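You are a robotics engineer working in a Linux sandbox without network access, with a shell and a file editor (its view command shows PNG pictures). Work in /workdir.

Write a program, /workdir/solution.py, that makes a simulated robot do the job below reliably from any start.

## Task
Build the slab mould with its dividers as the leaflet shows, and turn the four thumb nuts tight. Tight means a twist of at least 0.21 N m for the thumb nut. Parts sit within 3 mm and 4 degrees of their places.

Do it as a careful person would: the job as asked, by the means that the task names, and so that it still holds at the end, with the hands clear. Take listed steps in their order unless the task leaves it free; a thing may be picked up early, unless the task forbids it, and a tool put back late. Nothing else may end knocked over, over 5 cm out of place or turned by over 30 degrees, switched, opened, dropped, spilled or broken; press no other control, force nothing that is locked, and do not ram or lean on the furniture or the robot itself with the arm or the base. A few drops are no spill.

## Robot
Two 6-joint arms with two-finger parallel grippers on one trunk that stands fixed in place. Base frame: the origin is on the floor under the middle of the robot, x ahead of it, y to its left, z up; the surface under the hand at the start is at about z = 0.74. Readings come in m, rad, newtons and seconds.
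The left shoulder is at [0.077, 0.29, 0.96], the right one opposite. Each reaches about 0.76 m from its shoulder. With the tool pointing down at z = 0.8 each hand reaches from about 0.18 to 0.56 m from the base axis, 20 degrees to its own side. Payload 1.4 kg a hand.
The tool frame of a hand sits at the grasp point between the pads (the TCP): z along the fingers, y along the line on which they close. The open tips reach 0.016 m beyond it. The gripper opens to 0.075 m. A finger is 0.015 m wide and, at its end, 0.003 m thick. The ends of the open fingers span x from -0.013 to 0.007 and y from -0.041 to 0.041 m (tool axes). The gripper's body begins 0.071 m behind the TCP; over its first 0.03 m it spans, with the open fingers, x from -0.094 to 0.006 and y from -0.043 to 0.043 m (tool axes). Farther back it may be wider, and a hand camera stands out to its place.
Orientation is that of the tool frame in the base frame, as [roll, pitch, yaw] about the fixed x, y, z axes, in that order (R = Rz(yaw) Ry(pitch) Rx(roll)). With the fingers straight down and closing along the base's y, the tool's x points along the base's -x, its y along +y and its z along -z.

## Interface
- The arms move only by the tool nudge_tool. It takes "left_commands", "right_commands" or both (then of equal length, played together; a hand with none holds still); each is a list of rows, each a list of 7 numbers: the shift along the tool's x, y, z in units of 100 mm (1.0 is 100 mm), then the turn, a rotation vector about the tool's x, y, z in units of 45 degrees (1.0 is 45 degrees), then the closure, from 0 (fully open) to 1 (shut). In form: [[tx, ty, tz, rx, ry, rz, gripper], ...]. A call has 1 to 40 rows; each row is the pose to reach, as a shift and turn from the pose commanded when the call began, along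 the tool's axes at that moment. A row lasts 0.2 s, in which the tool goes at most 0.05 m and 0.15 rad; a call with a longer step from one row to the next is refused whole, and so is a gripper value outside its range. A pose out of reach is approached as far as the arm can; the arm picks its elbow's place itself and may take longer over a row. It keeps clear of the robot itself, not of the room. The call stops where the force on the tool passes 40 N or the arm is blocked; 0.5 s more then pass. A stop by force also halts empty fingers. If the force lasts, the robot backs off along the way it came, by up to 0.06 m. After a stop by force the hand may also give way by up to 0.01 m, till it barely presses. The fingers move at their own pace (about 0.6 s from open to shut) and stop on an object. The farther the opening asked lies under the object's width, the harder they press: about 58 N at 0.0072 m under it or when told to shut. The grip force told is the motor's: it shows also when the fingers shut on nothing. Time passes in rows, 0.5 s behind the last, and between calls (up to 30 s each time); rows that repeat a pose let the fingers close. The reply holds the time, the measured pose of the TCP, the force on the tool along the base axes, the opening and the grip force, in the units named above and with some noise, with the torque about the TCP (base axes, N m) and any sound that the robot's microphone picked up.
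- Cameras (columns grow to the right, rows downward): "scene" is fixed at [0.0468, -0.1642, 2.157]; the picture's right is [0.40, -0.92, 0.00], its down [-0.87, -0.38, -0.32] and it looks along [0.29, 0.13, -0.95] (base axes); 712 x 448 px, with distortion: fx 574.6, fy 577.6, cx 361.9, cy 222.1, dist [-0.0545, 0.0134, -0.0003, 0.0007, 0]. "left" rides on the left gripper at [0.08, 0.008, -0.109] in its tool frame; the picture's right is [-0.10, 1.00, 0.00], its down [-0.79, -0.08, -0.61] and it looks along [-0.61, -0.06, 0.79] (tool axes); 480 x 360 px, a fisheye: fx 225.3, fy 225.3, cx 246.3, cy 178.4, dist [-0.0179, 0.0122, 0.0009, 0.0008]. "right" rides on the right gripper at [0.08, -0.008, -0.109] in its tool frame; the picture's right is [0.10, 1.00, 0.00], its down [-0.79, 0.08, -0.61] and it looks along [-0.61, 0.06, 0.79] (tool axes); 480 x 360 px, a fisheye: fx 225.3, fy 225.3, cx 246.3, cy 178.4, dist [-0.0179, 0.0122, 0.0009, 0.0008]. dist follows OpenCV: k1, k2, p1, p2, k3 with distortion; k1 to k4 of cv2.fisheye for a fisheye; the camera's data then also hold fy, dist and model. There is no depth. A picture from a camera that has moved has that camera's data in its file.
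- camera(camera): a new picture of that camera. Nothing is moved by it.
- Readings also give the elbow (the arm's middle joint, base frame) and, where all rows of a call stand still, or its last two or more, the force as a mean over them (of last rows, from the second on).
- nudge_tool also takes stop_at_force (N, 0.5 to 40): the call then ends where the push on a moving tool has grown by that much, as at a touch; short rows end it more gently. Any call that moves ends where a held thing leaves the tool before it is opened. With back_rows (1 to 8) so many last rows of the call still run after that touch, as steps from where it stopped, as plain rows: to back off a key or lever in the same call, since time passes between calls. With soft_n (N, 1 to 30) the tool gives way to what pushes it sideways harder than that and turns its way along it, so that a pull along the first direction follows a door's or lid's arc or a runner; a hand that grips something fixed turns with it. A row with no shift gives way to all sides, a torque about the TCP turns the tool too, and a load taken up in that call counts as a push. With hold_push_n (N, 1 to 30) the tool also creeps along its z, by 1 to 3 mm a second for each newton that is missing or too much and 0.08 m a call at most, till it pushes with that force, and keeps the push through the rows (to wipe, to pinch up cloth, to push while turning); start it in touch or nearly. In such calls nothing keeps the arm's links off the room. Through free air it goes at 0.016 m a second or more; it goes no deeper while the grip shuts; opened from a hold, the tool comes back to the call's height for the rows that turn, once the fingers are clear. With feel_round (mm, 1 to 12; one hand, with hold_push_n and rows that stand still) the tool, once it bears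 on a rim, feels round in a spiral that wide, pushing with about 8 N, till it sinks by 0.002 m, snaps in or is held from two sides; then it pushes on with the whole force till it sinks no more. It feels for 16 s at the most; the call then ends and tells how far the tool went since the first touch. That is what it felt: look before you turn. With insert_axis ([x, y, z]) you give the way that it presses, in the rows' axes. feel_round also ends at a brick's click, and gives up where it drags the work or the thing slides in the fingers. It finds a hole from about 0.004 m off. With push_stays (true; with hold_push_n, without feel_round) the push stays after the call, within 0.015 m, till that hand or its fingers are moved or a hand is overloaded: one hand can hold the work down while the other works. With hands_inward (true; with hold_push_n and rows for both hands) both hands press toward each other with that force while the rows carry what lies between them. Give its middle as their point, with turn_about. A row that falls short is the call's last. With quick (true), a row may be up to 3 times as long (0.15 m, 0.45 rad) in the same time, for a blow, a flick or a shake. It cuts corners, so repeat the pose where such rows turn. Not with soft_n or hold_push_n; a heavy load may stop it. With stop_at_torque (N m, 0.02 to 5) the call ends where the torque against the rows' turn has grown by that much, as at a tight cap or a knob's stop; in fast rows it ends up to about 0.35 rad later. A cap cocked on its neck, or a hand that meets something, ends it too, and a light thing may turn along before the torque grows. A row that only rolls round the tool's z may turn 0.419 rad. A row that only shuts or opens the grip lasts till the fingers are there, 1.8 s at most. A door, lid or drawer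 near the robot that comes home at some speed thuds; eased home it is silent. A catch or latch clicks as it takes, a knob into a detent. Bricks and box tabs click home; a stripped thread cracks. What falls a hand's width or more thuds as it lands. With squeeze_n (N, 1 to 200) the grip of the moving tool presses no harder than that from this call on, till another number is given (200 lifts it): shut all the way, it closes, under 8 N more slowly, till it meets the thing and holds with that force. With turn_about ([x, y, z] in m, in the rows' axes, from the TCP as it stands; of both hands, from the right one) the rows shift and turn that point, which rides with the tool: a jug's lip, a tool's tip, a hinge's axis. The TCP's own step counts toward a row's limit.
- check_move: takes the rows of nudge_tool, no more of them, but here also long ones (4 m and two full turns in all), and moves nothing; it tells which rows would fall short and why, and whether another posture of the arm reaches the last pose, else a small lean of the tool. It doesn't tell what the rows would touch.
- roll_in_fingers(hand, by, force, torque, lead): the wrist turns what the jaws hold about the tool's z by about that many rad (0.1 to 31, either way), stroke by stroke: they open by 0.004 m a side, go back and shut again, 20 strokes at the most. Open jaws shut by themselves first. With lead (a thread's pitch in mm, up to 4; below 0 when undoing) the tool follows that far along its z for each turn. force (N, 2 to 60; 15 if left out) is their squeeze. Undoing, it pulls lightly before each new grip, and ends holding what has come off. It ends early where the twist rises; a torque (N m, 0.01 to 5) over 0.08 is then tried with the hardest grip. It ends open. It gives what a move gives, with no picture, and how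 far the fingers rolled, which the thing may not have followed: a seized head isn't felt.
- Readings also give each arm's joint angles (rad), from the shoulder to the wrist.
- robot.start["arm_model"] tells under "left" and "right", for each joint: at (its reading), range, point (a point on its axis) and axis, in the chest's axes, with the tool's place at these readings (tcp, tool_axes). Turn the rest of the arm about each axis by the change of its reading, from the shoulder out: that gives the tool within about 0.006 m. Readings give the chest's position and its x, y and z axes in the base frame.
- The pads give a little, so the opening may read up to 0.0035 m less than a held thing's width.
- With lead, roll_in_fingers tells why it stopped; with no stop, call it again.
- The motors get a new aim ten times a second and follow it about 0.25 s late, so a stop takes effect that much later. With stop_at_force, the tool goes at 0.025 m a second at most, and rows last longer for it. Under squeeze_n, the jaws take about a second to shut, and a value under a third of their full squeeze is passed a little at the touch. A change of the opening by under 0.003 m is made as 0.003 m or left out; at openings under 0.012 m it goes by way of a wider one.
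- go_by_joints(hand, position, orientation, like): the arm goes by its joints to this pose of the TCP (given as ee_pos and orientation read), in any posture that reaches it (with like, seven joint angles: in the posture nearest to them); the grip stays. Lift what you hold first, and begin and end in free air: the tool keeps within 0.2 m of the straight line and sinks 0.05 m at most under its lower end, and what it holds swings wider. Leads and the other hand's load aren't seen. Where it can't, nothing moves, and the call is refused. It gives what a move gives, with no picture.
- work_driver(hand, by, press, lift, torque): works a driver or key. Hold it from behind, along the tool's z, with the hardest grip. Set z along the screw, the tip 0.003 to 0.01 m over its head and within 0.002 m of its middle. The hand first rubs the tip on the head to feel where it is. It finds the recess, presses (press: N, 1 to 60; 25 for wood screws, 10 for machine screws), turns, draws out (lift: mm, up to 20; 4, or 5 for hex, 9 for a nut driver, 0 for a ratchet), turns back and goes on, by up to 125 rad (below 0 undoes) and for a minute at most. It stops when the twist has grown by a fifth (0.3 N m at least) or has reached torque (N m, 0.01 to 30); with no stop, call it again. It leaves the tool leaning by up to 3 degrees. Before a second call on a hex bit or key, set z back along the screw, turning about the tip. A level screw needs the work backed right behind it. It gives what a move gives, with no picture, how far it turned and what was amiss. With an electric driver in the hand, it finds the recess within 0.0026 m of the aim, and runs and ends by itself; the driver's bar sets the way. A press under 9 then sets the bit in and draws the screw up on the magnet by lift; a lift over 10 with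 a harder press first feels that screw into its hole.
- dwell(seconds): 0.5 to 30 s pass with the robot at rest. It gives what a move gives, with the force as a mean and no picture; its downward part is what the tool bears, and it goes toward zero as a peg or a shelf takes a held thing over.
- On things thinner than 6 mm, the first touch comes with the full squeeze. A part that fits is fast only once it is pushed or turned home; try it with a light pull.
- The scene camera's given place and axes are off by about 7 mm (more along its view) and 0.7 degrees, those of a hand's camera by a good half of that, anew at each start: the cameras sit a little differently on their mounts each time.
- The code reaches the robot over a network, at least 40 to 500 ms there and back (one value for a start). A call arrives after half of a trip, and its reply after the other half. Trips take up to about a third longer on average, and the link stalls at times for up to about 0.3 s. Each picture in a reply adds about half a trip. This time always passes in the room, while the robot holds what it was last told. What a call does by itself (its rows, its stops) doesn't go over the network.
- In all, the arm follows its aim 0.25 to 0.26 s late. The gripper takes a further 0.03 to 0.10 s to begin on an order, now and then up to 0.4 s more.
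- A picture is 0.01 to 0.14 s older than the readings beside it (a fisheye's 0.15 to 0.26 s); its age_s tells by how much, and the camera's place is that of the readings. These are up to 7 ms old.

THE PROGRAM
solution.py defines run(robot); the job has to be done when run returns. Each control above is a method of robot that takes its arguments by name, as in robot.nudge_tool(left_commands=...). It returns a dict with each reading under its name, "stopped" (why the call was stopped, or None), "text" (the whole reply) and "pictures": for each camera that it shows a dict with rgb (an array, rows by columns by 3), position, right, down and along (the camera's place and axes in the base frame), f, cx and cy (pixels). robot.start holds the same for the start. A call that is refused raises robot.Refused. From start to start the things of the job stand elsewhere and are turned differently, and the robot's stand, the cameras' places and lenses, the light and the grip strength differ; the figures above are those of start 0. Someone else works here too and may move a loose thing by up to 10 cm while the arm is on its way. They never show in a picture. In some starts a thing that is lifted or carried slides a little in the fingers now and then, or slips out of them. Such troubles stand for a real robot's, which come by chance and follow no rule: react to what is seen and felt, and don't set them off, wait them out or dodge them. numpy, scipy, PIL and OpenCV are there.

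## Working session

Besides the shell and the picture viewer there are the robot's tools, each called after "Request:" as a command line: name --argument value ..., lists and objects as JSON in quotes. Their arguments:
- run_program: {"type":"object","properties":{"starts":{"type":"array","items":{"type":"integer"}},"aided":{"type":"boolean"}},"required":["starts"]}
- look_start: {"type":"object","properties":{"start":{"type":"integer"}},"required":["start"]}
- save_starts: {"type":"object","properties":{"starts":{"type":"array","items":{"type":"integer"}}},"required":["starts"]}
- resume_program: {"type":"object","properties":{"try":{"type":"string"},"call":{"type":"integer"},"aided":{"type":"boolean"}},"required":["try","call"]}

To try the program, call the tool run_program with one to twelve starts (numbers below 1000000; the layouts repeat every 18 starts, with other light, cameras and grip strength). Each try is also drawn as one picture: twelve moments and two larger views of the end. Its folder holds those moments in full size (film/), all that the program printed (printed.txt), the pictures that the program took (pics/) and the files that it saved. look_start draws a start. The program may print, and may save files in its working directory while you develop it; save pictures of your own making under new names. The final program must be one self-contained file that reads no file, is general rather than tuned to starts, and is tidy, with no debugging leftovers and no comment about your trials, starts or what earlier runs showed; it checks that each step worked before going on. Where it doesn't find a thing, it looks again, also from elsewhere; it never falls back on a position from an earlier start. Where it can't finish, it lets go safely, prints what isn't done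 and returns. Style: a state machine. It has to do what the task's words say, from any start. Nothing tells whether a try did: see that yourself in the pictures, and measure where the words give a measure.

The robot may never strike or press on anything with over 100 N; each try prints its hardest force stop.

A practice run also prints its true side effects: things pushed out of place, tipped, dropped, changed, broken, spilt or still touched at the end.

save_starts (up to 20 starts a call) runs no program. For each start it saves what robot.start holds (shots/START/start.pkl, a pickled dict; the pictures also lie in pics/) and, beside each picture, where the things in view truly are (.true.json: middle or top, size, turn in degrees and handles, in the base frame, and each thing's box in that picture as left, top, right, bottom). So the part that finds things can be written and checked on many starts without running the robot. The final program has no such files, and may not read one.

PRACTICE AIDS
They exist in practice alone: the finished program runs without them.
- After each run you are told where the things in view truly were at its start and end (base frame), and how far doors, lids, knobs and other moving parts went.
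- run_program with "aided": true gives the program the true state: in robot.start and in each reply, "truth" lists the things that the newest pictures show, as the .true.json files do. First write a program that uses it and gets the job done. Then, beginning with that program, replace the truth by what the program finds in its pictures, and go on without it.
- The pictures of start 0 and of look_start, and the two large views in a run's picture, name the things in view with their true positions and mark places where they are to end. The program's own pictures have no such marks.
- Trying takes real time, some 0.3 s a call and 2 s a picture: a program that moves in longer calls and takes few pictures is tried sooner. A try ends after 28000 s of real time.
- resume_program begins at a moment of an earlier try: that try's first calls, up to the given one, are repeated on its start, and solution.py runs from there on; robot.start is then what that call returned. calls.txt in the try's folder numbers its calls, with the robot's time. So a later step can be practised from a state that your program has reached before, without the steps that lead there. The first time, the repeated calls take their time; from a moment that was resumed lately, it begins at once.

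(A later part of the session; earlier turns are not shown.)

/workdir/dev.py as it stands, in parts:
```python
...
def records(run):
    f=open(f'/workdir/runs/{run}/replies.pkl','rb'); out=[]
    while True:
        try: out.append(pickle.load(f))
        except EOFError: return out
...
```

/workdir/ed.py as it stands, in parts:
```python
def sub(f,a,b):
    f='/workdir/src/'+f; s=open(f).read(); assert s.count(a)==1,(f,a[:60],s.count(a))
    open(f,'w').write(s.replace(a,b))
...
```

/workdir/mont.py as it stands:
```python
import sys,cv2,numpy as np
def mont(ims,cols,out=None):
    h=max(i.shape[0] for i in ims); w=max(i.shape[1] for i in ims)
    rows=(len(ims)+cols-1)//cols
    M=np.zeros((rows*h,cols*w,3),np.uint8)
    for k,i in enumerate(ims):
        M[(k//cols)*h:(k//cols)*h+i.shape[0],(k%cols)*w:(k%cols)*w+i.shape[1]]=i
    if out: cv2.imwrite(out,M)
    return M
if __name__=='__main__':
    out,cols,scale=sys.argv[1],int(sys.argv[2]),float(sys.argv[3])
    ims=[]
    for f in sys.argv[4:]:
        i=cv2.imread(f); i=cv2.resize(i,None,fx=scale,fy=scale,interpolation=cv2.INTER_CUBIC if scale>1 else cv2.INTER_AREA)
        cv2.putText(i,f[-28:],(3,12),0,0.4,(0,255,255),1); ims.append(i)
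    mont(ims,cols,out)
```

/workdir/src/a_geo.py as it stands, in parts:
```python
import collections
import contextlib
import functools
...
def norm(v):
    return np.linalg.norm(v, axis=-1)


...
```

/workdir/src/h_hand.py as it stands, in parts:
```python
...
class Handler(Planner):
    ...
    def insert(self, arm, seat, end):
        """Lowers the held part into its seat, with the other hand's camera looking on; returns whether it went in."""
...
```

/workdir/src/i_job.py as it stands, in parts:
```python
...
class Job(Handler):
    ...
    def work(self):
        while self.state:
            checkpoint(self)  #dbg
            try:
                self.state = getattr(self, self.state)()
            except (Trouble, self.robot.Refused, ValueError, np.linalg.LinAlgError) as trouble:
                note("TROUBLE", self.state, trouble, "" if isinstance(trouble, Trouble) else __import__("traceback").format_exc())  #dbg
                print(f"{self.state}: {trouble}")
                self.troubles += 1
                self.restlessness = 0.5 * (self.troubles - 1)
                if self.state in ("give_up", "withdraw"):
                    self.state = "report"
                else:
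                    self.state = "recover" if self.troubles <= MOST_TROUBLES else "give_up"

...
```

```bash
cd /workdir; cat src/f_find.py
```

```text
# ---------------------------------------------------------------- finding things

CELL = 0.002
WORK_AREA = (0.16, 0.93, -0.62, 0.56)
UNKNOWN_PLACE = sigma((15, 15, 0.05), (0.03, 0.03, 4))
UNKNOWN_POSE = sigma(6, 7)
LYING_DOUBT = sigma((1.5, 1.5, 0), (0, 0, 0.6))
IN_SEAT = sigma((1, 1, 2), (1, 1, 0.5))
IN_RACK = sigma((1.5, 0.7, 0.1), (1.5, 0.05, 0.6))
NUT_ON_RIM = planar(0, 0, NUT_WIDTH / 2, np.arange(8) * np.pi / 4) @ spin(Y, np.pi / 2) @ frame(-NUT_HEAD)


def around(pose, reach):
    x, y = pose[:2, 3]
    return x - reach, x + reach, y - reach, y + reach


class Plan:
    """The table from above, as a grid."""

    def __init__(self, x0, x1, y0, y1, cell=CELL):
        self.xs, self.ys = np.arange(x0, x1, cell), np.arange(y0, y1, cell)

    def points(self, height):
        return np.stack(np.broadcast_arrays(self.xs[:, None], self.ys, TABLE + height), -1)

    def gather(self, views, image_of, heights):
        """The mean over the views of the least value along each cell's upright, and where any view sees it."""
        total = weight = 0
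        for view in views:
            pixels = [view.pixels(self.points(height)) for height in heights]
            sharp = view.picture.f[0] / norm(self.points(0) - view.camera.world()[:3, 3])
            seen = np.all([view.clear(p) for p in pixels], 0) * sharp ** 2
            total = total + seen * np.min([sample(image_of(view.picture), p) for p in pixels], 0)
            weight = weight + seen
        return (total / np.maximum(weight, 1)).astype(np.float32), weight > 0


def stencil(outlines, yaw):
    """Rewards a colour within the outlines and punishes it just round them."""
    half = int(max(norm(outline).max() for outline in outlines) / CELL) + 8
    inside, hull = np.zeros((2, 2 * half + 1, 2 * half + 1), np.uint8)
    corners = [np.round((apply(spin(Z, yaw), outline)[:, 1::-1] / CELL + half) * 8).astype(np.int32) for outline in outlines]
    for points in corners:
        cv2.fillConvexPoly(inside, cv2.convexHull(points), 1, shift=3)
    cv2.fillConvexPoly(hull, cv2.convexHull(np.vstack(corners)), 1, shift=3)
    away = cv2.distanceTransform(1 - hull, cv2.DIST_L2, 3)
    ring = (away > 1.5) & (away < 6)
    return (inside / inside.sum() - ring / ring.sum()).astype(np.float32)


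def likely_places(members, views, area, yaws=None, level=0.0, count=6):
    """Poses at which a rigid group of (shape, pose) best explains the colours in the views."""
    plan, layers = Plan(*area), []
    for colour in {shape.colour for shape, _ in members}:
        outlines = [apply(T, shape.points) for shape, T in members if shape.colour == colour]
        low, high = np.vstack(outlines)[:, 2].min() + level, np.vstack(outlines)[:, 2].max() + level
        like, seen = plan.gather(views, lambda picture: picture.looks(colour), (0.8 * low + 0.2 * high, 0.1 * low + 0.9 * high))
        layers.append((np.where(seen, like, 0.2 if yaws is None else 0.5).astype(np.float32), outlines))
    if yaws is None:
        yaws = [0.0] if members[0][0] is NUT else np.arange(0, 180 * len(layers), 4) * DEG
    scores = np.array([sum(cv2.filter2D(like, -1, stencil(outlines, yaw), borderType=cv2.BORDER_CONSTANT)
                           for like, outlines in layers) for yaw in yaws]) / len(layers)
    best, places = scores.max(0), []
    while len(places) < count and best.max() > 0.2:
        i, j = np.unravel_index(best.argmax(), best.shape)
        places.append(planar(plan.xs[i], plan.ys[j], TABLE + level, yaws[scores[:, i, j].argmax()]))
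        note("  candidate", members[0][0].name, places[-1][:2, 3].round(3), round(yaw_of(places[-1]) / DEG), best.max().round(2))  #dbg
        best[norm(plan.points(0)[..., :2] - places[-1][:2, 3]) < 0.024] = 0
    return places


class Clues:
    """What one view says about a part that may lie anyhow: where its colour shows and no known thing explains it."""

    def __init__(self, view, shape, known):
        self.view, self.shape, self.eye = view, shape, view.camera.world()[:3, 3]
        pixels = np.stack(np.meshgrid(*(np.arange(0, n, 2.0) for n in view.picture.size)), -1)
        depth, which = first_hit(self.eye, apply(view.camera.world(), view.picture.rays(pixels.reshape(-1, 2))), known)
        alike = np.array([thing.shape.colour == shape.colour for thing in known] + [False], np.uint8)
        explained = cv2.dilate(alike[which].reshape(pixels.shape[:2]), np.ones((3, 3), np.uint8))
        votes = np.minimum(2 * sample(view.picture.looks(shape.colour), pixels) - 0.8, 1.2 * (1 - explained))
        self.votes = (votes * view.clear(pixels)).astype(np.float32)
        self.depth = np.minimum(depth, 9).reshape(pixels.shape[:2]).astype(np.float32)

    def at(self, points):
        pixels = self.view.pixels(points) / 2
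        return sample(self.votes, pixels) * (norm(points - self.eye) < sample(self.depth, pixels) + 0.004)

    def merit(self, poses):
        """How much of the colour the part would cover at each pose, less what it would cover of other colours."""
        middles, normals = self.shape.skin
        points = apply(poses, middles)
        facing = np.sum(normals @ np.swapaxes(poses[:, :3, :3], 1, 2) * unit(self.eye - points), -1)
        return np.sum(np.maximum(facing, 0) * self.at(points), 1)


def likely_poses(clues, area, solids, random, count=4):
    """Poses at which a fallen part best explains the clues, by a random search."""
    def merit(poses):
        poses = poses @ frame(-shape.middle)
        sunk = np.maximum(-0.001 - gaps(apply(poses, shape.core), solids, 0), 0).mean(1)
        return sum(each.merit(poses) for each in clues) - 10 * norm(shape.size) * sunk

    shape, plan = clues[0].shape, Plan(*area, 0.005)
    points = np.concatenate([plan.points(height) for height in np.arange(0.003, 0.1, 0.008)])
    votes = (sum(each.at(points) for each in clues) * (gaps(points, solids) > -0.003)).ravel()
    middles = points.reshape(-1, 3)[random.choice(np.argsort(-votes)[:150 if shape is NUT else 600], 3000)]
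    yaw, roll = random.uniform(-np.pi, np.pi, (2, len(middles)))
    poses = planar(*middles.T, yaw) @ spin(Y, random.normal(0, 10 * DEG, len(middles))) @ spin(X, roll)
    poses = poses[np.argsort(-merit(poses))[:48]]
    for spread in np.geomspace(1, 0.12, 14):
        steps = random.normal(0, spread * sigma((22, 10, 10), (35, 10, 12)), (len(poses), 20, 6))
        steps *= random.random(steps.shape) < 0.5
        steps[:, 0] = 0
        tried = poses[:, None] @ untwist(steps)
        merits = merit(tried.reshape(-1, 4, 4)).reshape(len(poses), -1)
        poses = tried[np.arange(len(poses)), merits.argmax(1)][np.argsort(-merits.max(1))[:max(len(poses) - 3, 16)]]
    distinct = []
    for T in poses:
        if all(norm((T - other)[:3, 3]) > 0.01 or np.abs(np.sum(T * other, 0)[:3]).min() < 0.95 for other in distinct):
            distinct.append(T)
    return [T @ frame(-shape.middle) for T in distinct[:count]]


def laid_flat(shape, T):
    """The nearest pose with a face on the table, or None if the part is not near one."""
    k = np.argmax(np.abs(T[2, :3]))
    up = T[:3, k] * np.sign(T[2, k])
    level = spin(unit(np.cross(up, Z)), np.arccos(min(up[2], 1)))
    flat = frame(apply(T, shape.middle)) @ level @ frame(-apply(T, shape.middle)) @ T
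    flat = raised(flat, TABLE - apply(flat, shape.filling(1))[:, 2].min())
    return flat if norm(apply(flat, shape.filling(1)) - apply(T, shape.filling(1))).max() < 0.005 else None


def levelled_nut(T, supports):
    """A nut's head looks the same either way up; its height over what is under it tells which way it lies."""
    head = apply(T, NUT_HEAD)
    height = min(first_hit(eye, [eye - Z], supports)[0][0] for eye in head + 0.009 * np.array([X, Y, -X, -Y]))
    return frame(head, X * np.pi * (height < 0.008)) @ frame(-NUT_HEAD)


class Finder(Station):
    """Finds the things of the job."""

    def __init__(self, robot):
        super().__init__(robot)
        self.base, self.patch, self.first_places = None, None, {}

    def kept(self, view):
        """The view, made to last when the arm moves on."""
        view.camera = self.belief.pin(view.camera)
        return view

    def members(self, thing):
        return [node for node in self.family(thing) if node.shape not in RACK_LOADS] or [thing]

    def overlaps(self, thing):
        family = self.family(thing)
        points = np.vstack([apply(node.world(), node.shape.core) for node in self.members(thing)])
        return np.mean(gaps(points, [node for node in self.things if node not in family]) < -MM) > 0.2

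    def try_places(self, thing, views, guesses, least=0.45, enough=1.0):
        """Fits the thing to the views from each (pose, doubt) and keeps the best; returns whether it is good."""
        family, before, best = self.family(thing), thing.T, (0, None, None)
        pairs = [(view, node) for view in views for node in family]
        for number, (thing.T, doubt) in enumerate(guesses, 1):
            self.belief.loosen(thing, doubt, keep=0)
            if doubt is UNKNOWN_POSE or not self.overlaps(thing):
                fit = self.belief.fit(pairs, self.things, reaches=(10, 7, 5, 3, 2.5))
                thing.T = fit.after[fit.free.index(thing)]
                merit = sum(fit.details.values()) * fit.support(*family) * (1 if doubt is UNKNOWN_POSE else 1.05)
                note("  locate", thing.shape.name, thing.T[:3, 3].round(3), thing.T[2, :3].round(1), round(fit.support(*family), 2), sum(fit.details.values()))  #dbg
                if fit.support(*family) > least and merit > best[0] and not self.overlaps(thing):
                    best = (merit, fit, doubt)
            if best[1] and best[1].support(*family) > enough and number % 2 == 0:
                break
        thing.T = before
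        if best[1]:
            self.belief.loosen(thing, best[2], keep=0)
            self.belief.absorb(best[1])
        return best[1] is not None

    def berths(self, shape):
        """The free places for a kind of part on the base and in the racks, each with its carrier."""
        places = [(self.base, seat) for seat in self.empty_seats(shape)]
        for rack in self.things:
            taken = [thing.T[1, 3] for thing in self.things if thing.parent is rack]
            places += [(rack, frame((0, y * MM, 6 * MM))) for part, y in RACK_LOADS.get(rack.shape, ())
                       if part is shape and all(abs(y * MM - other) > 0.01 for other in taken)]
        return places

    def empty_seats(self, shape):
        placed = [thing.T[:3, 3] for thing in self.things if thing.shape is shape and thing.parent is self.base]
        return [seat for seat in SEATS[shape] if all(norm((seat[:3, 3] - at)[:2]) > 0.01 for at in placed)]

    def standing_guesses(self, thing, views, area, count):
        group = [(node.shape, inv(thing.world()) @ node.world()) for node in self.members(thing)]
        return [(place @ spin(Z, yaw), UNKNOWN_PLACE) for place in likely_places(group, views, area, count=count) for yaw in (0, np.pi)]

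    def locate(self, thing, views, area=WORK_AREA, least=0.45):
        """Searches the views for a thing that stands on the table with all that it carries."""
        return self.try_places(thing, views, self.standing_guesses(thing, views, area, 6), least, 0.72)

    def locate_part(self, part, views, area, least):
        """Searches the views for a part that may lie anyhow."""
        shape, known = part.shape, [other for other in self.things if other is not part]
        poses = [part.T] + likely_poses([Clues(view, shape, known) for view in views], area, known + self.obstacles, self.random)
        guesses = self.standing_guesses(part, views, area, 3)
        if shape is NUT:
            guesses += [(T, as_seen_from(T, UNKNOWN_PLACE)) for place, _ in guesses[::2] for T in place @ NUT_ON_RIM]
        guesses += [(carrier.world() @ place, IN_SEAT) for carrier, place in self.berths(shape)]
        guesses += [(pose @ shape.turned(X, roll), UNKNOWN_POSE) for pose in poses for roll in (0, np.pi)]
        if shape is END_WALL:
            guesses += [(pose @ shape.turned(Y, np.pi), UNKNOWN_POSE) for pose, _ in guesses[-2 * len(poses):]]
        if not self.try_places(part, views, guesses, least):
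            return False
        if part.T[2, 2] < 0 and shape in (END_WALL, SIDE_WALL, BAR):
            part.T = part.T @ shape.turned(Y, np.pi)
        if shape is NUT and abs(part.T[2, 2]) > 0.85:
            part.T = levelled_nut(part.T, known + FURNITURE[:1])
        flat = laid_flat(shape, part.T)
        part.T = part.T if flat is None else flat
        self.belief.loosen(part, self.lying_doubt(part) + sigma(0.1, 0.1), keep=0)
        return True

    def lying_doubt(self, thing):
        """How a thing that rests on something may have shifted."""
        return sigma(1.2, 1.2) if laid_flat(thing.shape, thing.T) is None else as_seen_from(thing.T, LYING_DOUBT)

    def add(self, shape):
        """A new thing, as yet nowhere, with its load if it is a rack."""
        thing = Node(frame(), shape=shape)
        self.things.append(thing)
        for part, y in RACK_LOADS.get(shape, ()):
            self.things.append(Node(frame((0, y * MM, 6 * MM)), thing, part))
            self.belief.loosen(self.things[-1], IN_RACK, keep=0)
        return thing

    def find_base(self, views):
        """Finds the base, and by it the true places of the cameras."""
        places = likely_places([(BASE, frame())], views, WORK_AREA)
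        if not places:
            raise Trouble("the base is not in sight")
        base = self.add(BASE)
        base.T = places[0]
        self.belief.loosen(base, sigma((30, 30, 0.05), (0.05, 0.05, 5)), keep=0)
        used = []
        for view in sorted(views, key=lambda view: -view.clear(view.pixels(apply(base.T, BASE.points))).mean()):
            yaws = yaw_of(base.T) + np.arange(-8, 9, 2) * DEG
            for place in likely_places([(BASE, frame())], [view], around(base.T, 0.24), yaws, count=2):
                fit = self.belief.fit([(view, base)], [base], reaches=(16, 12, 8, 5, 3, 2.5), guess={base: place})
                note("  base", round(fit.support(base), 2), fit.expected[base], round(fit.surprise, 1))  #dbg
                if fit.support(base) > 0.55 and fit.surprise < 6:
                    self.belief.absorb(fit)
                    used.append(view)
                    break
        return base, used

    def take_stock(self, views):
        """Finds all things of the job in views whose cameras are as yet only roughly known."""
        self.things, doubt = [], self.belief.covariance.copy()
        self.base, views = self.find_base(views)
        for shape in (LONG_RACK, SHORT_RACK, END_WALL, END_WALL, BAR, BAR, NUT, NUT, NUT, NUT):
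            if not self.locate(self.add(shape), views):
                raise Trouble(f"a {shape.name} is not in sight")
        self.belief.covariance[:len(doubt), :len(doubt)] = doubt
        for thing in self.things:
            self.belief.loosen(thing, IN_RACK if thing.parent else UNKNOWN_PLACE, keep=0)
        self.observe(views, within=3, reaches=(5, 4, 3, 3, 2.5, 2.5))
        for thing in self.things:
            self.belief.loosen(thing, sigma(0, 0) if thing.parent else LYING_DOUBT)
        self.first_places = {thing: thing.world() for thing in self.things}
        self.map_table(views)

    def map_table(self, views):
        """Notes the patch of table that the kit covers, the leaflet behind the bars and whatever else stands about."""
        corners = np.vstack([apply(thing.world(), thing.shape.filling(1)) for thing in self.things])[:, :2]
        self.patch = corners.min(0), corners.max(0)
        x, y = max((thing.T[0, 3], thing.T[1, 3]) for thing in self.things if thing.shape is BAR)
        leaflet = Node(frame((x + 0.028, y, TABLE), (0, 12 * DEG, 0)), shape=Shape("leaflet", boxes=[(0, 99, -225, 225, 0, 330)]))
        self.obstacles = FURNITURE + [leaflet]
        plan = Plan(self.patch[0][0], x + 0.05, self.patch[0][1] - 0.2, self.patch[1][1] + 0.2, 0.004)
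        floor = plan.points(0.012).reshape(-1, 3)
        strange = self.coloured(floor, views, 0.6) & (gaps(floor, self.things + [leaflet]) > 0.02)
        labels, number = ndimage.label(ndimage.binary_opening(strange.reshape(len(plan.xs), -1), np.ones((3, 3))))
        self.obstacles += [self.clutter(floor[labels.ravel() == label + 1], views) for label in range(number)]

    def coloured(self, points, views, majority):
        """Whether the views agree that something other than the table or the kit is at each point."""
        votes = count = 0
        for view in views:
            pixels = view.pixels(points)
            seen = view.clear(pixels) & (first_hit(view.camera.world()[:3, 3], points, self.things)[0] > 1.1)
            votes, count = votes + seen * sample(view.picture.looks("any"), pixels), count + seen
        return votes > np.maximum(majority * count, 1.1)

    def clutter(self, spot, views):
        """A box round a strange thing. It ends where the views cease to agree; a slim thing may have a pale cap."""
        (x, y), (a, b), angle = cv2.minAreaRect((spot[:, :2] / MM).astype(np.float32))
        height = 12
        while height < 150 and self.coloured(spot + Z * (height - 8) * MM, views, 0.8).mean() > 0.7:
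            height += 4
        note("clutter", round(x), round(y), round(a), round(b), height)  #dbg
        height = height + 4 if min(a, b) > 30 else max(height + 30, 70)
        shape = Shape("clutter", boxes=[(-a / 2 - 5, a / 2 + 5, -b / 2 - 5, b / 2 + 5, 0, height)])
        return Node(planar(x * MM, y * MM, TABLE, angle * DEG), shape=shape)
```

```bash
cd /workdir; ls runs | tr '\n' ' '; ls runs/027_start*/ | head -30; grep -h "not where it was\|not in sight" runs/0[12]*/printed.txt | sort | uniq -c | sort -rn; grep -il "someone" runs/*/*.txt | head
```

```text
002_start1 003_start0 004_start0 005_start13 005_start3 006_start13 007_start3 008_start13 009_start13 010_start1 010_start11 010_start15 010_start4 010_start6 010_start8 011_start11 012_start11 013_start11 014_start0 014_start12 014_start15 014_start5 015_start1 015_start10 015_start12 015_start15 015_start2 015_start3 015_start4 015_start5 015_start6 015_start7 015_start8 015_start9 016_start0 016_start15 016_start2 016_start5 017_start14 017_start16 017_start2 017_start5 018_start16 018_start17 018_start22 018_start26 019_start22 020_start22 021_start22 022_start109 022_start111 022_start112 022_start116 023_start109 023_start111 023_start112 023_start116 024_start116 025_start130 025_start131 025_start132 025_start136 026_start133 026_start134 026_start135 026_start137 027_start138 027_start139 027_start142 027_start143 028_start144 028_start147 028_start151 028_start157 runs/027_start138/:
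calls.txt
film
film.png
fits
log.txt
pics
printed.txt
replies.pkl
solution.py
state

runs/027_start139/:
calls.txt
film
film.png
fits
log.txt
pics
printed.txt
replies.pkl
solution.py
state

runs/027_start142/:
calls.txt
film
film.png
fits
log.txt
     28 screw: the thumb nut is not where it was
     25 find: the thumb nut is not in sight
     15 pick: the end wall is not where it was
     15 find: the base is not in sight
      8 pick: the thumb nut is not where it was
      6 find: the short divider is not in sight
      3 find: the side wall is not in sight
      2 pick: the long divider is not where it was
      2 fetch: the thumb nut is not where it was
      1 pick: the side wall is not where it was
      1 pick: the short divider is not where it was
      1 pass_on: the long divider is not where it was
      1 find: the end wall is not in sight
      1 fetch: the clamp bar is not where it was
```

```bash
cd /workdir; cat src/c_vision.py
```

```text
# ---------------------------------------------------------------- pictures

LENS_CIRCLE = 246
# How far from the model's edges those of the picture are sought, in pixels, round by round.
NEAR_SEARCH = (12, 8, 5, 3, 2.5)
WIDE_SEARCH = (24, 16) + NEAR_SEARCH


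class Picture:
    """One picture: its lens, its white-balanced pixels and how much each pixel looks like each part."""

    def __init__(self, data, white=None):
        self.f = np.array([data["f"], data["fy"]])
        self.centre = np.array([data["cx"], data["cy"]])
        self.dist = np.array(data["dist"], float)
        self.fisheye = data["model"] == "fisheye"
        axes = np.stack([data["right"], data["down"], data["along"]], 1)
        self.given = frame(data["position"], Rotation.from_matrix(axes).as_rotvec())
        rgb = data["rgb"].astype(np.float32) + 1
        self.size = np.array(rgb.shape[1::-1])
        self.white = self.find_white(rgb, white)
        self.rgb = cv2.GaussianBlur(rgb, (0, 0), 0.5) / self.white
        self.maps = {}

    @staticmethod
    def find_white(rgb, known):
        pixels = cv2.GaussianBlur(rgb, (0, 0), 1.5)[::3, ::3].reshape(-1, 3)
        level = pixels.mean(1)
        cast = np.log(pixels / (1 if known is None else known))
        grey = (np.abs(cast - cast[:, 1:2]).max(1) < (0.45 if known is None else 0.12)) & (level > 15)
        grey &= level >= np.percentile(level[grey], 70 if known is None else 85)
        white = np.median(pixels[grey], 0)
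        return white if known is None else (known * white.mean() / known.mean()).astype(np.float32)

    def looks(self, colour):
        """For each pixel, from 0 to 1, whether it has this colour."""
        if not self.maps:
            r, g, b = cv2.split(cv2.GaussianBlur(self.rgb, (0, 0), 0.7))
            total = r + g + b + 0.02
            red, warm, level = (r - g) / total, (r + g - 2 * b) / total, total / 3
            self.maps = {
                "green": ramp(-red, 0.025, 0.055) * ramp(warm - 1.1 * red, -0.08, -0.02),
                "yellow": ramp(warm, 0.16, 0.34) * ramp(0.27 * warm - red, 0.0, 0.04),
                "blue": ramp(-warm, 0.12, 0.26) * ramp(1.4 * red - warm, -0.02, 0.05),
                "pink": ramp(red, 0.09, 0.2) * ramp(red - 1.1 * warm, -0.02, 0.06),
                "brown": (ramp(red, 0.035, 0.075) * ramp(warm - red, 0.0, 0.06) * ramp(red - 0.2 * warm, 0.0, 0.03)
                          * ramp(-level, -0.7, -0.55)),
                "any": ramp(np.hypot(1.6 * red, 0.6 * warm), 0.06, 0.11) * ramp(level, 0.1, 0.2),
                "black": ramp(-level, -0.55, -0.38) * ramp(-np.hypot(1.6 * red, 0.6 * warm), -0.15, -0.08)}
        return self.maps[colour]

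    def project(self, points):
        x, y, z = np.moveaxis(points, -1, 0)
        k = self.dist
        if self.fisheye:
            r = np.maximum(np.hypot(x, y), 1e-12)
            angle = np.arctan2(r, z)
            t = np.minimum(angle, 1.5) ** 2
            scale = angle * (1 + t * (k[0] + t * (k[1] + t * (k[2] + t * k[3])))) / r
            flat = np.stack([x * scale, y * scale], -1)
        else:
            x, y = x / np.maximum(z, 1e-3), y / np.maximum(z, 1e-3)
            t = x * x + y * y
            scale = 1 + t * (k[0] + t * (k[1] + t * k[4]))
            flat = np.stack([x * scale + 2 * k[2] * x * y + k[3] * (t + 2 * x * x),
                             y * scale + 2 * k[3] * x * y + k[2] * (t + 2 * y * y)], -1)
        return flat * self.f + self.centre

    def rays(self, pixels):
        pixels = np.asarray(pixels, float)
        flat = (pixels - self.centre) / self.f
        for _ in range(6):
            if self.fisheye:
                angle = np.maximum(norm(flat), 1e-9)[..., None]
                ray = np.concatenate([flat * np.sin(angle) / angle, np.cos(angle)], -1)
            else:
                ray = unit(np.concatenate([flat, np.ones_like(flat[..., :1])], -1))
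            flat = flat + (pixels - self.project(ray)) / self.f
        return ray

    def inside(self, pixels, border=3):
        ok = np.all((pixels > border) & (pixels < self.size - 1 - border), -1)
        return ok & (norm(pixels - self.centre) < LENS_CIRCLE - border) if self.fisheye else ok


def sample(image, pixels):
    pixels = np.asarray(pixels, np.float32)
    if pixels.ndim == 2:
        return sample(image, pixels[:, None])[:, 0]
    if not len(pixels):
        return np.zeros(pixels.shape[:2] + image.shape[2:], image.dtype)
    return cv2.remap(image, pixels[..., 0], pixels[..., 1], cv2.INTER_LINEAR, borderMode=cv2.BORDER_REPLICATE)


# ---------------------------------------------------------------- fitting models to pictures

class Node:
    """A frame in a tree of frames, with a shape if it can be seen."""

    def __init__(self, T, parent=None, shape=None):
        self.T, self.parent, self.shape = T, parent, shape

    def world(self):
        return self.T if self.parent is None else self.parent.world() @ self.T

    def chain(self):
        return [self] + (self.parent.chain() if self.parent else [])

    def is_loose(self):
        """Whether it is the base, or a part that is not built into it."""
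        return self.shape not in RACK_LOADS and not (self.parent and self.parent.shape is BASE)

    def attach(self, parent):
        T = self.world()
        self.parent, self.T = parent, T if parent is None else inv(parent.world()) @ T

    def sensitivity(self):
        return np.eye(6)

    def correct(self, change, fitted=None):
        self.T = self.T @ untwist(change) if fitted is None else fitted


class View:
    """A picture, the frame of its camera and the pixels that the robot hides."""

    def __init__(self, picture, camera, pieces=()):
        self.picture, self.camera = picture, camera
        hidden = np.zeros(picture.rgb.shape[:2], np.uint8)
        for piece in pieces:
            points = apply(inv(camera.world()), piece)
            points = points[points[:, 2] > 0.005]
            if len(points) > 2:
                cv2.fillConvexPoly(hidden, cv2.convexHull(picture.project(points).clip(-2e3, 2e3).astype(np.int32)), 1)
        self.hidden = cv2.dilate(hidden, np.ones((7, 7), np.uint8))

    def pixels(self, points):
        return self.picture.project(apply(inv(self.camera.world()), points))

    def clear(self, pixels, border=3):
        return self.picture.inside(pixels, border) & (sample(self.hidden, pixels) == 0)


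def first_hit(eye, points, bodies):
    """Along the lines from the eye to the points: the share of the way at which a body is met, and which."""
    share, which = np.full(len(points), np.inf), np.full(len(points), -1)
    rays = points - eye
    along = unit(rays)
    for i, body in enumerate(bodies):
        T, boxes = body.world(), body.shape.boxes
        to_middle = apply(T, body.shape.middle) - eye
        near = np.flatnonzero(to_middle @ to_middle - (along @ to_middle) ** 2 < norm(body.shape.size) ** 2 / 4)
        local = rays[near] @ T[:3, :3]
        slope = (1 / np.where(np.abs(local) < 1e-9, 1e-9, local))[:, None]
        rel = boxes - apply(inv(T), eye)
        a, b = rel[:, 0] * slope, rel[:, 1] * slope
        enter, leave = np.minimum(a, b).max(-1), np.maximum(a, b).min(-1)
        enter = np.where((enter < leave) & (enter > 0), enter, np.inf).min(1)
        closer = enter < share[near]
        share[near[closer]], which[near[closer]] = enter[closer], i
    return share, which


def visible_edges(view, body, bodies, creases=True):
    """The body's edge points in sight: place in the body, pixel, outward normal, and whether its colour ends there."""
    shape = body.shape
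    camera = view.camera.world()
    T = inv(camera) @ body.world()
    points = apply(T, shape.points)
    sight = unit(points)
    normal_a, normal_b = shape.face_a @ T[:3, :3].T, shape.face_b @ T[:3, :3].T
    a, b = -np.sum(normal_a * sight, 1), -np.sum(normal_b * sight, 1)
    outline = (a > 0) != (b > 0)
    crease = (a > 0.1) & (b > 0.1) & (np.sum(normal_a * normal_b, 1) < 0.8) & creases
    pixels = view.picture.project(points)
    keep = np.flatnonzero((outline | crease) & (points[:, 2] > 0.01) & view.clear(pixels))
    points, pixels, outline, sight = points[keep], pixels[keep], outline[keep], sight[keep]
    tangent = shape.tangent[keep] @ T[:3, :3].T
    side = unit(np.cross(tangent, sight))
    side *= np.sign(np.sum(side * (normal_a + normal_b)[keep], 1))[:, None]
    run = view.picture.project(points + tangent * MM) - pixels
    normal = unit(run[:, ::-1] * [1, -1])
    normal *= np.sign(np.sum(normal * (view.picture.project(points + side * MM) - pixels), 1))[:, None]
    distance = norm(points)
    step = side * (2 * distance / view.picture.f[0])[:, None]
    share, which = first_hit(camera[:3, 3], apply(camera, np.vstack([points, points + step])), bodies)
    n = len(points)
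    slack = np.where(outline, 1.0, 1.5) * 2 * MM / distance
    seen = (share[:n] > 1 - slack) & (norm(run) > 0.12) & ~(outline & (share[n:] < 1 - 2 * slack))
    colours = np.array([other.shape.colour for other in bodies] + [""])
    border = outline & (colours[which[n:]] != shape.colour)
    seen &= border | creases
    return shape.points[keep][seen], pixels[seen], normal[seen], border[seen]


def find_edges(view, colour, pixels, normal, border, reach):
    """How far along each normal the picture shows the edge, in pixels, and how clearly (0 to 1)."""
    step = 0.5 if reach <= 6 else 1.0
    pad = int(3 / step)
    offsets = np.arange(-int(reach / step) - pad, int(reach / step) + pad + 1) * step
    line = pixels[:, None] + offsets[:, None] * normal[:, None]
    across = normal[:, None, ::-1] * [1.2, -1.2]
    rgb = sum(sample(view.picture.rgb, line + k * across) for k in (-1, 0, 1)) / 3
    match = sum(sample(view.picture.looks(colour), line + k * across) for k in (-1, 0, 1)) / 3
    clear = view.clear(line, 1)

    def at(values, shift):
        k = pad + int(round(shift / step))
        return values[:, k:k + len(offsets) - 2 * pad]

    slope = norm(at(rgb, 1) - at(rgb, -1))
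    contrast = slope / (norm(at(rgb, 0)) + 0.25)
    inner, outer = np.max([at(match, k) for k in (-3, -2, -1)], 0), np.min([at(match, k) for k in (1, 2, 3)], 0)
    gate = np.where(border[:, None], inner * (1 - 0.9 * outer), inner * at(match, 2))
    peak = np.zeros_like(slope, bool)
    peak[:, 1:-1] = (slope[:, 1:-1] >= slope[:, :-2]) & (slope[:, 1:-1] > slope[:, 2:])
    quality = peak * gate * ramp(contrast, 0.035, 0.12) * at(clear, -2) * at(clear, 2)
    offsets = offsets[pad:-pad]
    best = np.argmax(quality * (0.25 + np.minimum(contrast, 0.5)) * np.exp(-(offsets / reach) ** 2), 1)
    rows, k = np.arange(len(best)), np.clip(best, 1, len(offsets) - 2)
    left, mid, right = slope[rows, k - 1], slope[rows, k], slope[rows, k + 1]
    fine = np.clip(0.5 * (right - left) / np.maximum(2 * mid - left - right, 1e-6), -0.5, 0.5)
    return offsets[k] + fine * step, quality[rows, best] * np.where(border, 1.0, 0.5)


class Marks:
    """Where one picture shows the edges of one body."""

    def __init__(self, view, body, bodies, reach):
        self.view, self.body = view, body
        self.points, pixels, self.normal, self.border = visible_edges(view, body, bodies, creases=reach <= 4)
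        offset, self.quality = find_edges(view, body.shape.colour, pixels, self.normal, self.border, reach)
        self.target = pixels + offset[:, None] * self.normal

    def errors(self):
        return np.sum((self.target - self.view.pixels(apply(self.body.world(), self.points))) * self.normal, 1)

    def agree(self):
        return (self.quality > np.where(self.border, 0.3, 0.15)) & (np.abs(self.errors()) < 1.0)


class Fit:
    """Moves the free frames until the edges of the watched bodies lie on the edges in the pictures."""

    def __init__(self, pairs, bodies, free, covariance, reaches=NEAR_SEARCH, guess=None):
        self.free, self.before = free, [node.T for node in free]
        self.prior = np.linalg.inv(covariance)
        for node, T in (guess or {}).items():
            node.T = T
        for reach in reaches:
            self.marks = [Marks(view, body, bodies, reach) for view, body in pairs]
            for scale in (reach / 2, reach / 4, reach / 6):
                self.solve(max(scale, 0.5))
        self.after = [node.T for node in free]
        self.expected, self.found, self.details, self.all_details = ({body: 0 for _, body in pairs} for _ in range(4))
        for marks in self.marks:
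            agree = marks.agree()
            self.expected[marks.body] += int(marks.border.sum())
            self.found[marks.body] += int(np.sum(agree & marks.border))
            self.details[marks.body] += int(agree.sum())
            self.all_details[marks.body] += len(agree)
        self.change = self.moves()
        self.surprise = np.sqrt(self.change @ self.prior @ self.change)
        for node, T in zip(free, self.before):
            node.T = T

    def moves(self):
        return twist(inv(np.array(self.before)) @ np.array([node.T for node in self.free])).ravel()

    def solve(self, scale):
        H, g = self.prior.copy(), -self.prior @ self.moves()
        for marks in self.marks:
            seer, seen = marks.view.camera.chain(), marks.body.chain()
            signs = [(node in seen) - (node in seer) for node in self.free]
            if not len(marks.points) or not any(signs):
                continue
            world = apply(marks.body.world(), marks.points)
            pixels = marks.view.pixels(world + np.vstack([np.zeros(3), np.eye(3) * 1e-5])[:, None])
            error = np.sum((marks.target - pixels[0]) * marks.normal, 1)
            gradient = np.sum((pixels[1:] - pixels[0]) * marks.normal, -1).T / 1e-5
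            J, columns = [], []
            for i in np.flatnonzero(signs):
                T = self.free[i].world()
                local = signs[i] * gradient @ T[:3, :3]
                J += [local, np.cross(apply(inv(T), world), local)]
                columns += range(6 * i, 6 * i + 6)
            J = np.hstack(J)
            weighted = J * (marks.quality / (1 + (error / scale) ** 2) ** 2 / max(scale, 1.0) ** 2)[:, None]
            H[np.ix_(columns, columns)] += weighted.T @ J
            g[columns] += weighted.T @ error
        self.covariance = np.linalg.inv(H)
        for node, change in zip(self.free, (self.covariance @ g).reshape(-1, 6)):
            node.T = node.T @ untwist(change)

    def support(self, *bodies):
        """The share of the outline in sight that the pictures confirm."""
        return sum(self.found.get(b, 0) for b in bodies) / max(sum(self.expected.get(b, 0) for b in bodies), 12)


class Belief:
    """One Kalman filter over the errors of all frames and of the arms' calibrations."""

    def __init__(self):
        self.covariance, self.rows = np.zeros((0, 0)), {}

    def loosen(self, node, noise, keep=1.0):
        """Adds doubt about a frame; with keep at 0 all that was known of it is forgotten."""
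        if node not in self.rows:
            self.rows[node] = slice(len(self.covariance), len(self.covariance) + len(noise))
            self.covariance = np.pad(self.covariance, (0, len(noise)))
        rows = self.rows[node]
        self.covariance[:, rows] *= keep
        self.covariance.T[:, rows] *= keep
        self.covariance[rows, rows] += np.diag(noise ** 2)

    def selector(self, nodes):
        A = np.zeros((6 * len(nodes), len(self.covariance)))
        for i, node in enumerate(nodes):
            A[6 * i:6 * i + 6, self.rows[node]] = node.sensitivity()
        return A

    def pin(self, node):
        """A new frame that stays where this one is now, and shares its errors."""
        chain, steps = node.chain(), untwist(np.eye(6) * 1e-6)
        offsets = [inv(link.world()) @ node.world() for link in chain]
        A = np.hstack([twist(inv(T) @ steps @ T).T / 1e-6 for T in offsets]) @ self.selector(chain)
        A = np.vstack([np.eye(len(self.covariance)), A])
        pinned = Node(node.world())
        self.rows[pinned] = slice(len(A) - 6, len(A))
        self.covariance = A @ self.covariance @ A.T
        self.loosen(pinned, sigma(0.1, 0.02))
        return pinned

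    def fit(self, pairs, bodies, **options):
        chains = [node for view, body in pairs for node in view.camera.chain() + body.chain()]
        free = [node for node in self.rows if node in chains]
        A = self.selector(free)
        return Fit(pairs, bodies, free, A @ self.covariance @ A.T + 1e-11 * np.eye(len(A)), **options)

    def absorb(self, fit):
        gain = self.covariance @ self.selector(fit.free).T @ fit.prior
        change, fitted = gain @ fit.change, dict(zip(fit.free, fit.after))
        self.covariance -= gain @ (np.linalg.inv(fit.prior) - fit.covariance) @ gain.T
        self.covariance = (self.covariance + self.covariance.T) / 2
        for node, rows in self.rows.items():
            node.correct(change[rows], fitted.get(node))
```

```bash
cd /workdir; grep -c "base is not in sight" runs/*/printed.txt | grep -v ":0"; grep "divider is not where\|side wall is not where\|end wall is not where\|pick: the thumb nut is not where" runs/0[12]*/printed.txt | sort | uniq -c
```

```text
runs/015_start1/printed.txt:3
runs/023_start116/printed.txt:12
      1 runs/014_start5/printed.txt:pick: the side wall is not where it was
      1 runs/015_start15/printed.txt:pick: the thumb nut is not where it was
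      2 runs/015_start2/printed.txt:pick: the long divider is not where it was
      7 runs/015_start8/printed.txt:pick: the end wall is not where it was
      1 runs/016_start0/printed.txt:pick: the end wall is not where it was
      1 runs/016_start2/printed.txt:pick: the thumb nut is not where it was
      1 runs/017_start16/printed.txt:pick: the end wall is not where it was
      1 runs/018_start16/printed.txt:pick: the thumb nut is not where it was
      1 runs/022_start116/printed.txt:pass_on: the long divider is not where it was
      3 runs/023_start109/printed.txt:pick: the end wall is not where it was
      2 runs/023_start116/printed.txt:pick: the end wall is not where it was
      1 runs/023_start116/printed.txt:pick: the short divider is not where it was
      1 runs/023_start116/printed.txt:pick: the thumb nut is not where it was
      1 runs/025_start136/printed.txt:pick: the end wall is not where it was
      3 runs/026_start137/printed.txt:pick: the thumb nut is not where it was
      1 runs/028_start157/printed.txt:pick: the thumb nut is not where it was
```

```bash
cd /workdir; cat > t56.py <<'E'
from dev import *
for d in sorted(glob.glob('runs/0[12]*')):
    run=d[5:]
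    if not os.path.exists(d+'/replies.pkl') or run[:3] in ('028','023','011','012','013','019','020','021','024'): continue
    rec=records(run); last={}; near={}
    for i,(name,kw,r) in enumerate(rec):
        for k,(p,j) in last.items():
            for h in ('left','right'):
                if h+'_ee_pos' in r: near[k]=min(near[k],norm(np.array(r[h+'_ee_pos'])-p))
        tr=r.get('truth') or []
        if isinstance(tr,dict): tr=tr.get('things',tr)
        for t in tr:
            k=t['name']; p=np.array(t.get('middle',t.get('top')))
            if k in last and norm(p-last[k][0])>0.015 and near[k]>0.11 and last[k][0][2]<0.79 and p[2]<0.79 and 'stud' not in k: print(run,k,last[k][1],i,last[k][0].round(3),(p-last[k][0]).round(3),round(near[k],2))
            last[k]=(p,i); near[k]=9
E
timeout 550 python3 t56.py 2>&1 | tail -60
```

```text
Traceback (most recent call last):
  File "/workdir/t56.py", line 14, in <module>
    if k in last and norm(p-last[k][0])>0.015 and near[k]>0.11 and last[k][0][2]<0.79 and p[2]<0.79 and 'stud' not in k: print(run,k,last[k][1],i,last[k][0].round(3),(p-last[k][0]).round(3),round(near[k],2))
                          ~^~~~~~~~~~~
TypeError: unsupported operand type(s) for -: 'NoneType' and 'NoneType'
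```

```bash
cd /workdir; python3 - <<'E'
from dev import *
rec=records('025_start136')
for t in rec[0][2]['truth']: print(t)
E
```

```text
{'name': 'slab mould base', 'centre': [0.486, -0.046, 0.784], 'size': [0.262, 0.19, 0.089], 'yaw': -87.0, 'tilt': 0, 'foot_top_z': [0.74, 0.829]}
{'name': 'grooved end wall', 'centre': [0.509, 0.201, 0.762], 'size': [0.176, 0.023, 0.045], 'yaw': -97.0, 'tilt': 0, 'foot_top_z': [0.74, 0.785]}
{'name': 'side wall', 'centre': [0.428, -0.311, 0.768], 'size': [0.205, 0.008, 0.045], 'yaw': -86.0, 'tilt': 0, 'foot_top_z': [0.746, 0.791]}
{'name': 'long divider', 'centre': [0.518, -0.304, 0.768], 'size': [0.205, 0.004, 0.045], 'yaw': -86.0, 'tilt': 0, 'foot_top_z': [0.746, 0.791]}
{'name': 'clamp bar', 'centre': [0.638, -0.053, 0.746], 'size': [0.248, 0.018, 0.012], 'yaw': -90.0, 'tilt': 0, 'foot_top_z': [0.74, 0.752]}
{'name': 'grooved end wall', 'centre': [0.708, 0.215, 0.762], 'size': [0.176, 0.023, 0.045], 'yaw': 173.0, 'tilt': 0, 'foot_top_z': [0.74, 0.785]}
{'name': 'side wall', 'centre': [0.473, -0.308, 0.768], 'size': [0.205, 0.008, 0.045], 'yaw': -86.0, 'tilt': 0, 'foot_top_z': [0.746, 0.791]}
{'name': 'long divider', 'centre': [0.563, -0.301, 0.768], 'size': [0.205, 0.004, 0.045], 'yaw': -86.0, 'tilt': 0, 'foot_top_z': [0.746, 0.791]}
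{'name': 'clamp bar', 'centre': [0.678, -0.05, 0.746], 'size': [0.248, 0.018, 0.012], 'yaw': -90.0, 'tilt': 0, 'foot_top_z': [0.74, 0.752]}
{'name': 'short divider', 'centre': [0.395, 0.261, 0.768], 'size': [0.139, 0.004, 0.045], 'yaw': 1.0, 'tilt': 0, 'foot_top_z': [0.746, 0.791]}
{'name': 'short divider', 'centre': [0.396, 0.221, 0.768], 'size': [0.139, 0.004, 0.045], 'yaw': 1.0, 'tilt': 0, 'foot_top_z': [0.746, 0.791]}
{'name': 'short divider', 'centre': [0.396, 0.181, 0.768], 'size': [0.139, 0.004, 0.045], 'yaw': 1.0, 'tilt': 0, 'foot_top_z': [0.746, 0.791]}
{'name': 'short divider', 'centre': [0.397, 0.141, 0.768], 'size': [0.139, 0.004, 0.045], 'yaw': 1.0, 'tilt': 0, 'foot_top_z': [0.746, 0.791]}
{'name': 'thumb nut', 'centre': [0.345, -0.06, 0.748], 'size': [0.028, 0.028, 0.016], 'yaw': 108.0, 'tilt': 0, 'foot_top_z': [0.74, 0.756]}
{'name': 'thumb nut', 'centre': [0.323, -0.124, 0.748], 'size': [0.028, 0.028, 0.016], 'yaw': -117.0, 'tilt': 0, 'foot_top_z': [0.74, 0.756]}
{'name': 'thumb nut', 'centre': [0.671, -0.215, 0.748], 'size': [0.028, 0.028, 0.016], 'yaw': 88.0, 'tilt': 0, 'foot_top_z': [0.74, 0.756]}
```

```bash
cd /workdir; cat > t56.py <<'E'
from dev import *
for d in sorted(glob.glob('runs/0[12]*')):
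    run=d[5:]
    if not os.path.exists(d+'/replies.pkl') or run[:3] in ('028','023','011','012','013','019','020','021','024'): continue
    rec=records(run); known={}; tcps=[]
    for i,(name,kw,r) in enumerate(rec):
        tcps+=[np.array(r[h+'_ee_pos']) for h in ('left','right') if h+'_ee_pos' in r]
        for t in r.get('truth') or []:
            k=t['name']; p=np.array(t['centre']); ks=known.setdefault(k,[])
            if not ks or min(norm(p-q) for q in ks)>0.012:
                low=[q for q in tcps[-60:] if q[2]<0.82]
                d=min([norm((p-q)[:2]) for q in low]+[9])
                if i>0 and p[2]<0.79 and d>0.13: print(run,i,k,p,round(d,2))
                ks.append(p)
E
timeout 570 python3 t56.py 2>&1 | tail -70
```

```text
014_start0 411 thumb nut [ 0.347 -0.179  0.748] 0.25
014_start5 89 long divider [ 0.641 -0.201  0.768] 0.14
015_start1 137 board holder [0.465 0.141 0.749] 0.17
015_start1 175 thumb nut [ 0.389 -0.348  0.748] 0.27
015_start1 175 thumb nut [ 0.363 -0.338  0.748] 0.27
015_start2 454 thumb nut [0.482 0.171 0.748] 0.14
015_start3 435 thumb nut [ 0.329 -0.289  0.748] 0.19
015_start4 405 thumb nut [ 0.679 -0.059  0.748] 0.26
015_start4 678 slab mould base [ 0.44  -0.064  0.784] 9
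015_start4 678 grooved end wall [0.438 0.046 0.778] 9
015_start4 678 side wall [ 0.367 -0.09   0.786] 9
015_start4 678 long divider [ 0.417 -0.065  0.779] 9
015_start4 678 grooved end wall [ 0.443 -0.174  0.778] 9
015_start4 678 side wall [ 0.515 -0.063  0.779] 9
015_start4 678 long divider [ 0.464 -0.064  0.779] 9
015_start4 678 short divider [ 0.439 -0.005  0.779] 9
015_start8 133 board holder [0.434 0.146 0.749] 0.14
015_start8 141 board holder [ 0.521 -0.4    0.749] 0.41
016_start0 49 slab mould base [0.429 0.004 0.787] 0.18
016_start0 56 grooved end wall [0.55  0.245 0.762] 0.44
016_start5 81 slab mould base [0.452 0.077 0.787] 0.13
016_start5 261 side wall [ 0.55  -0.226  0.762] 9
017_start14 78 slab mould base [ 0.399 -0.043  0.784] 0.15
017_start16 70 long divider [ 0.62  -0.356  0.768] 0.14
017_start5 90 long divider [ 0.641 -0.2    0.768] 0.13
017_start5 497 thumb nut [ 0.442 -0.1    0.748] 0.25
018_start26 605 thumb nut [ 0.366 -0.28   0.748] 0.17
025_start136 92 grooved end wall [0.795 0.233 0.762] 0.29
026_start134 96 slab mould base [ 0.457 -0.089  0.787] 0.14
026_start134 109 long divider [ 0.586 -0.391  0.768] 0.13
026_start134 723 slab mould base [ 0.445 -0.087  0.784] 9
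```

```bash
cd /workdir; python3 - <<'E'
from ed import *
sub('a_geo.py','import collections\n','''"""Builds the slab mould with its dividers as the leaflet shows, and turns its four thumb nuts tight.

Models of the parts are fitted to the edges in the pictures, which tells where the parts are and how far
the arms truly stand from their readings. A planner chooses grasps and viewpoints from that. The job itself
is the state machine Job at the end of this file.
"""
import collections
''')
sub('f_find.py','f"a {shape.name} is not in sight"','f"one {shape.name} is not in sight"')
sub('i_job.py','except (Trouble, self.robot.Refused, ValueError, np.linalg.LinAlgError) as trouble:','except Exception as trouble:  # whatever ends a step early, the hands have to be made safe')
E
python3 build.py v/clean.py; python3 -c "
import sys; sys.path.insert(0,'v'); import clean"; cat solution.py
```

```text
2489 lines
import sys
sys.path.insert(0,'/workdir')
from dev import *
def run(robot):
    go(robot)
```

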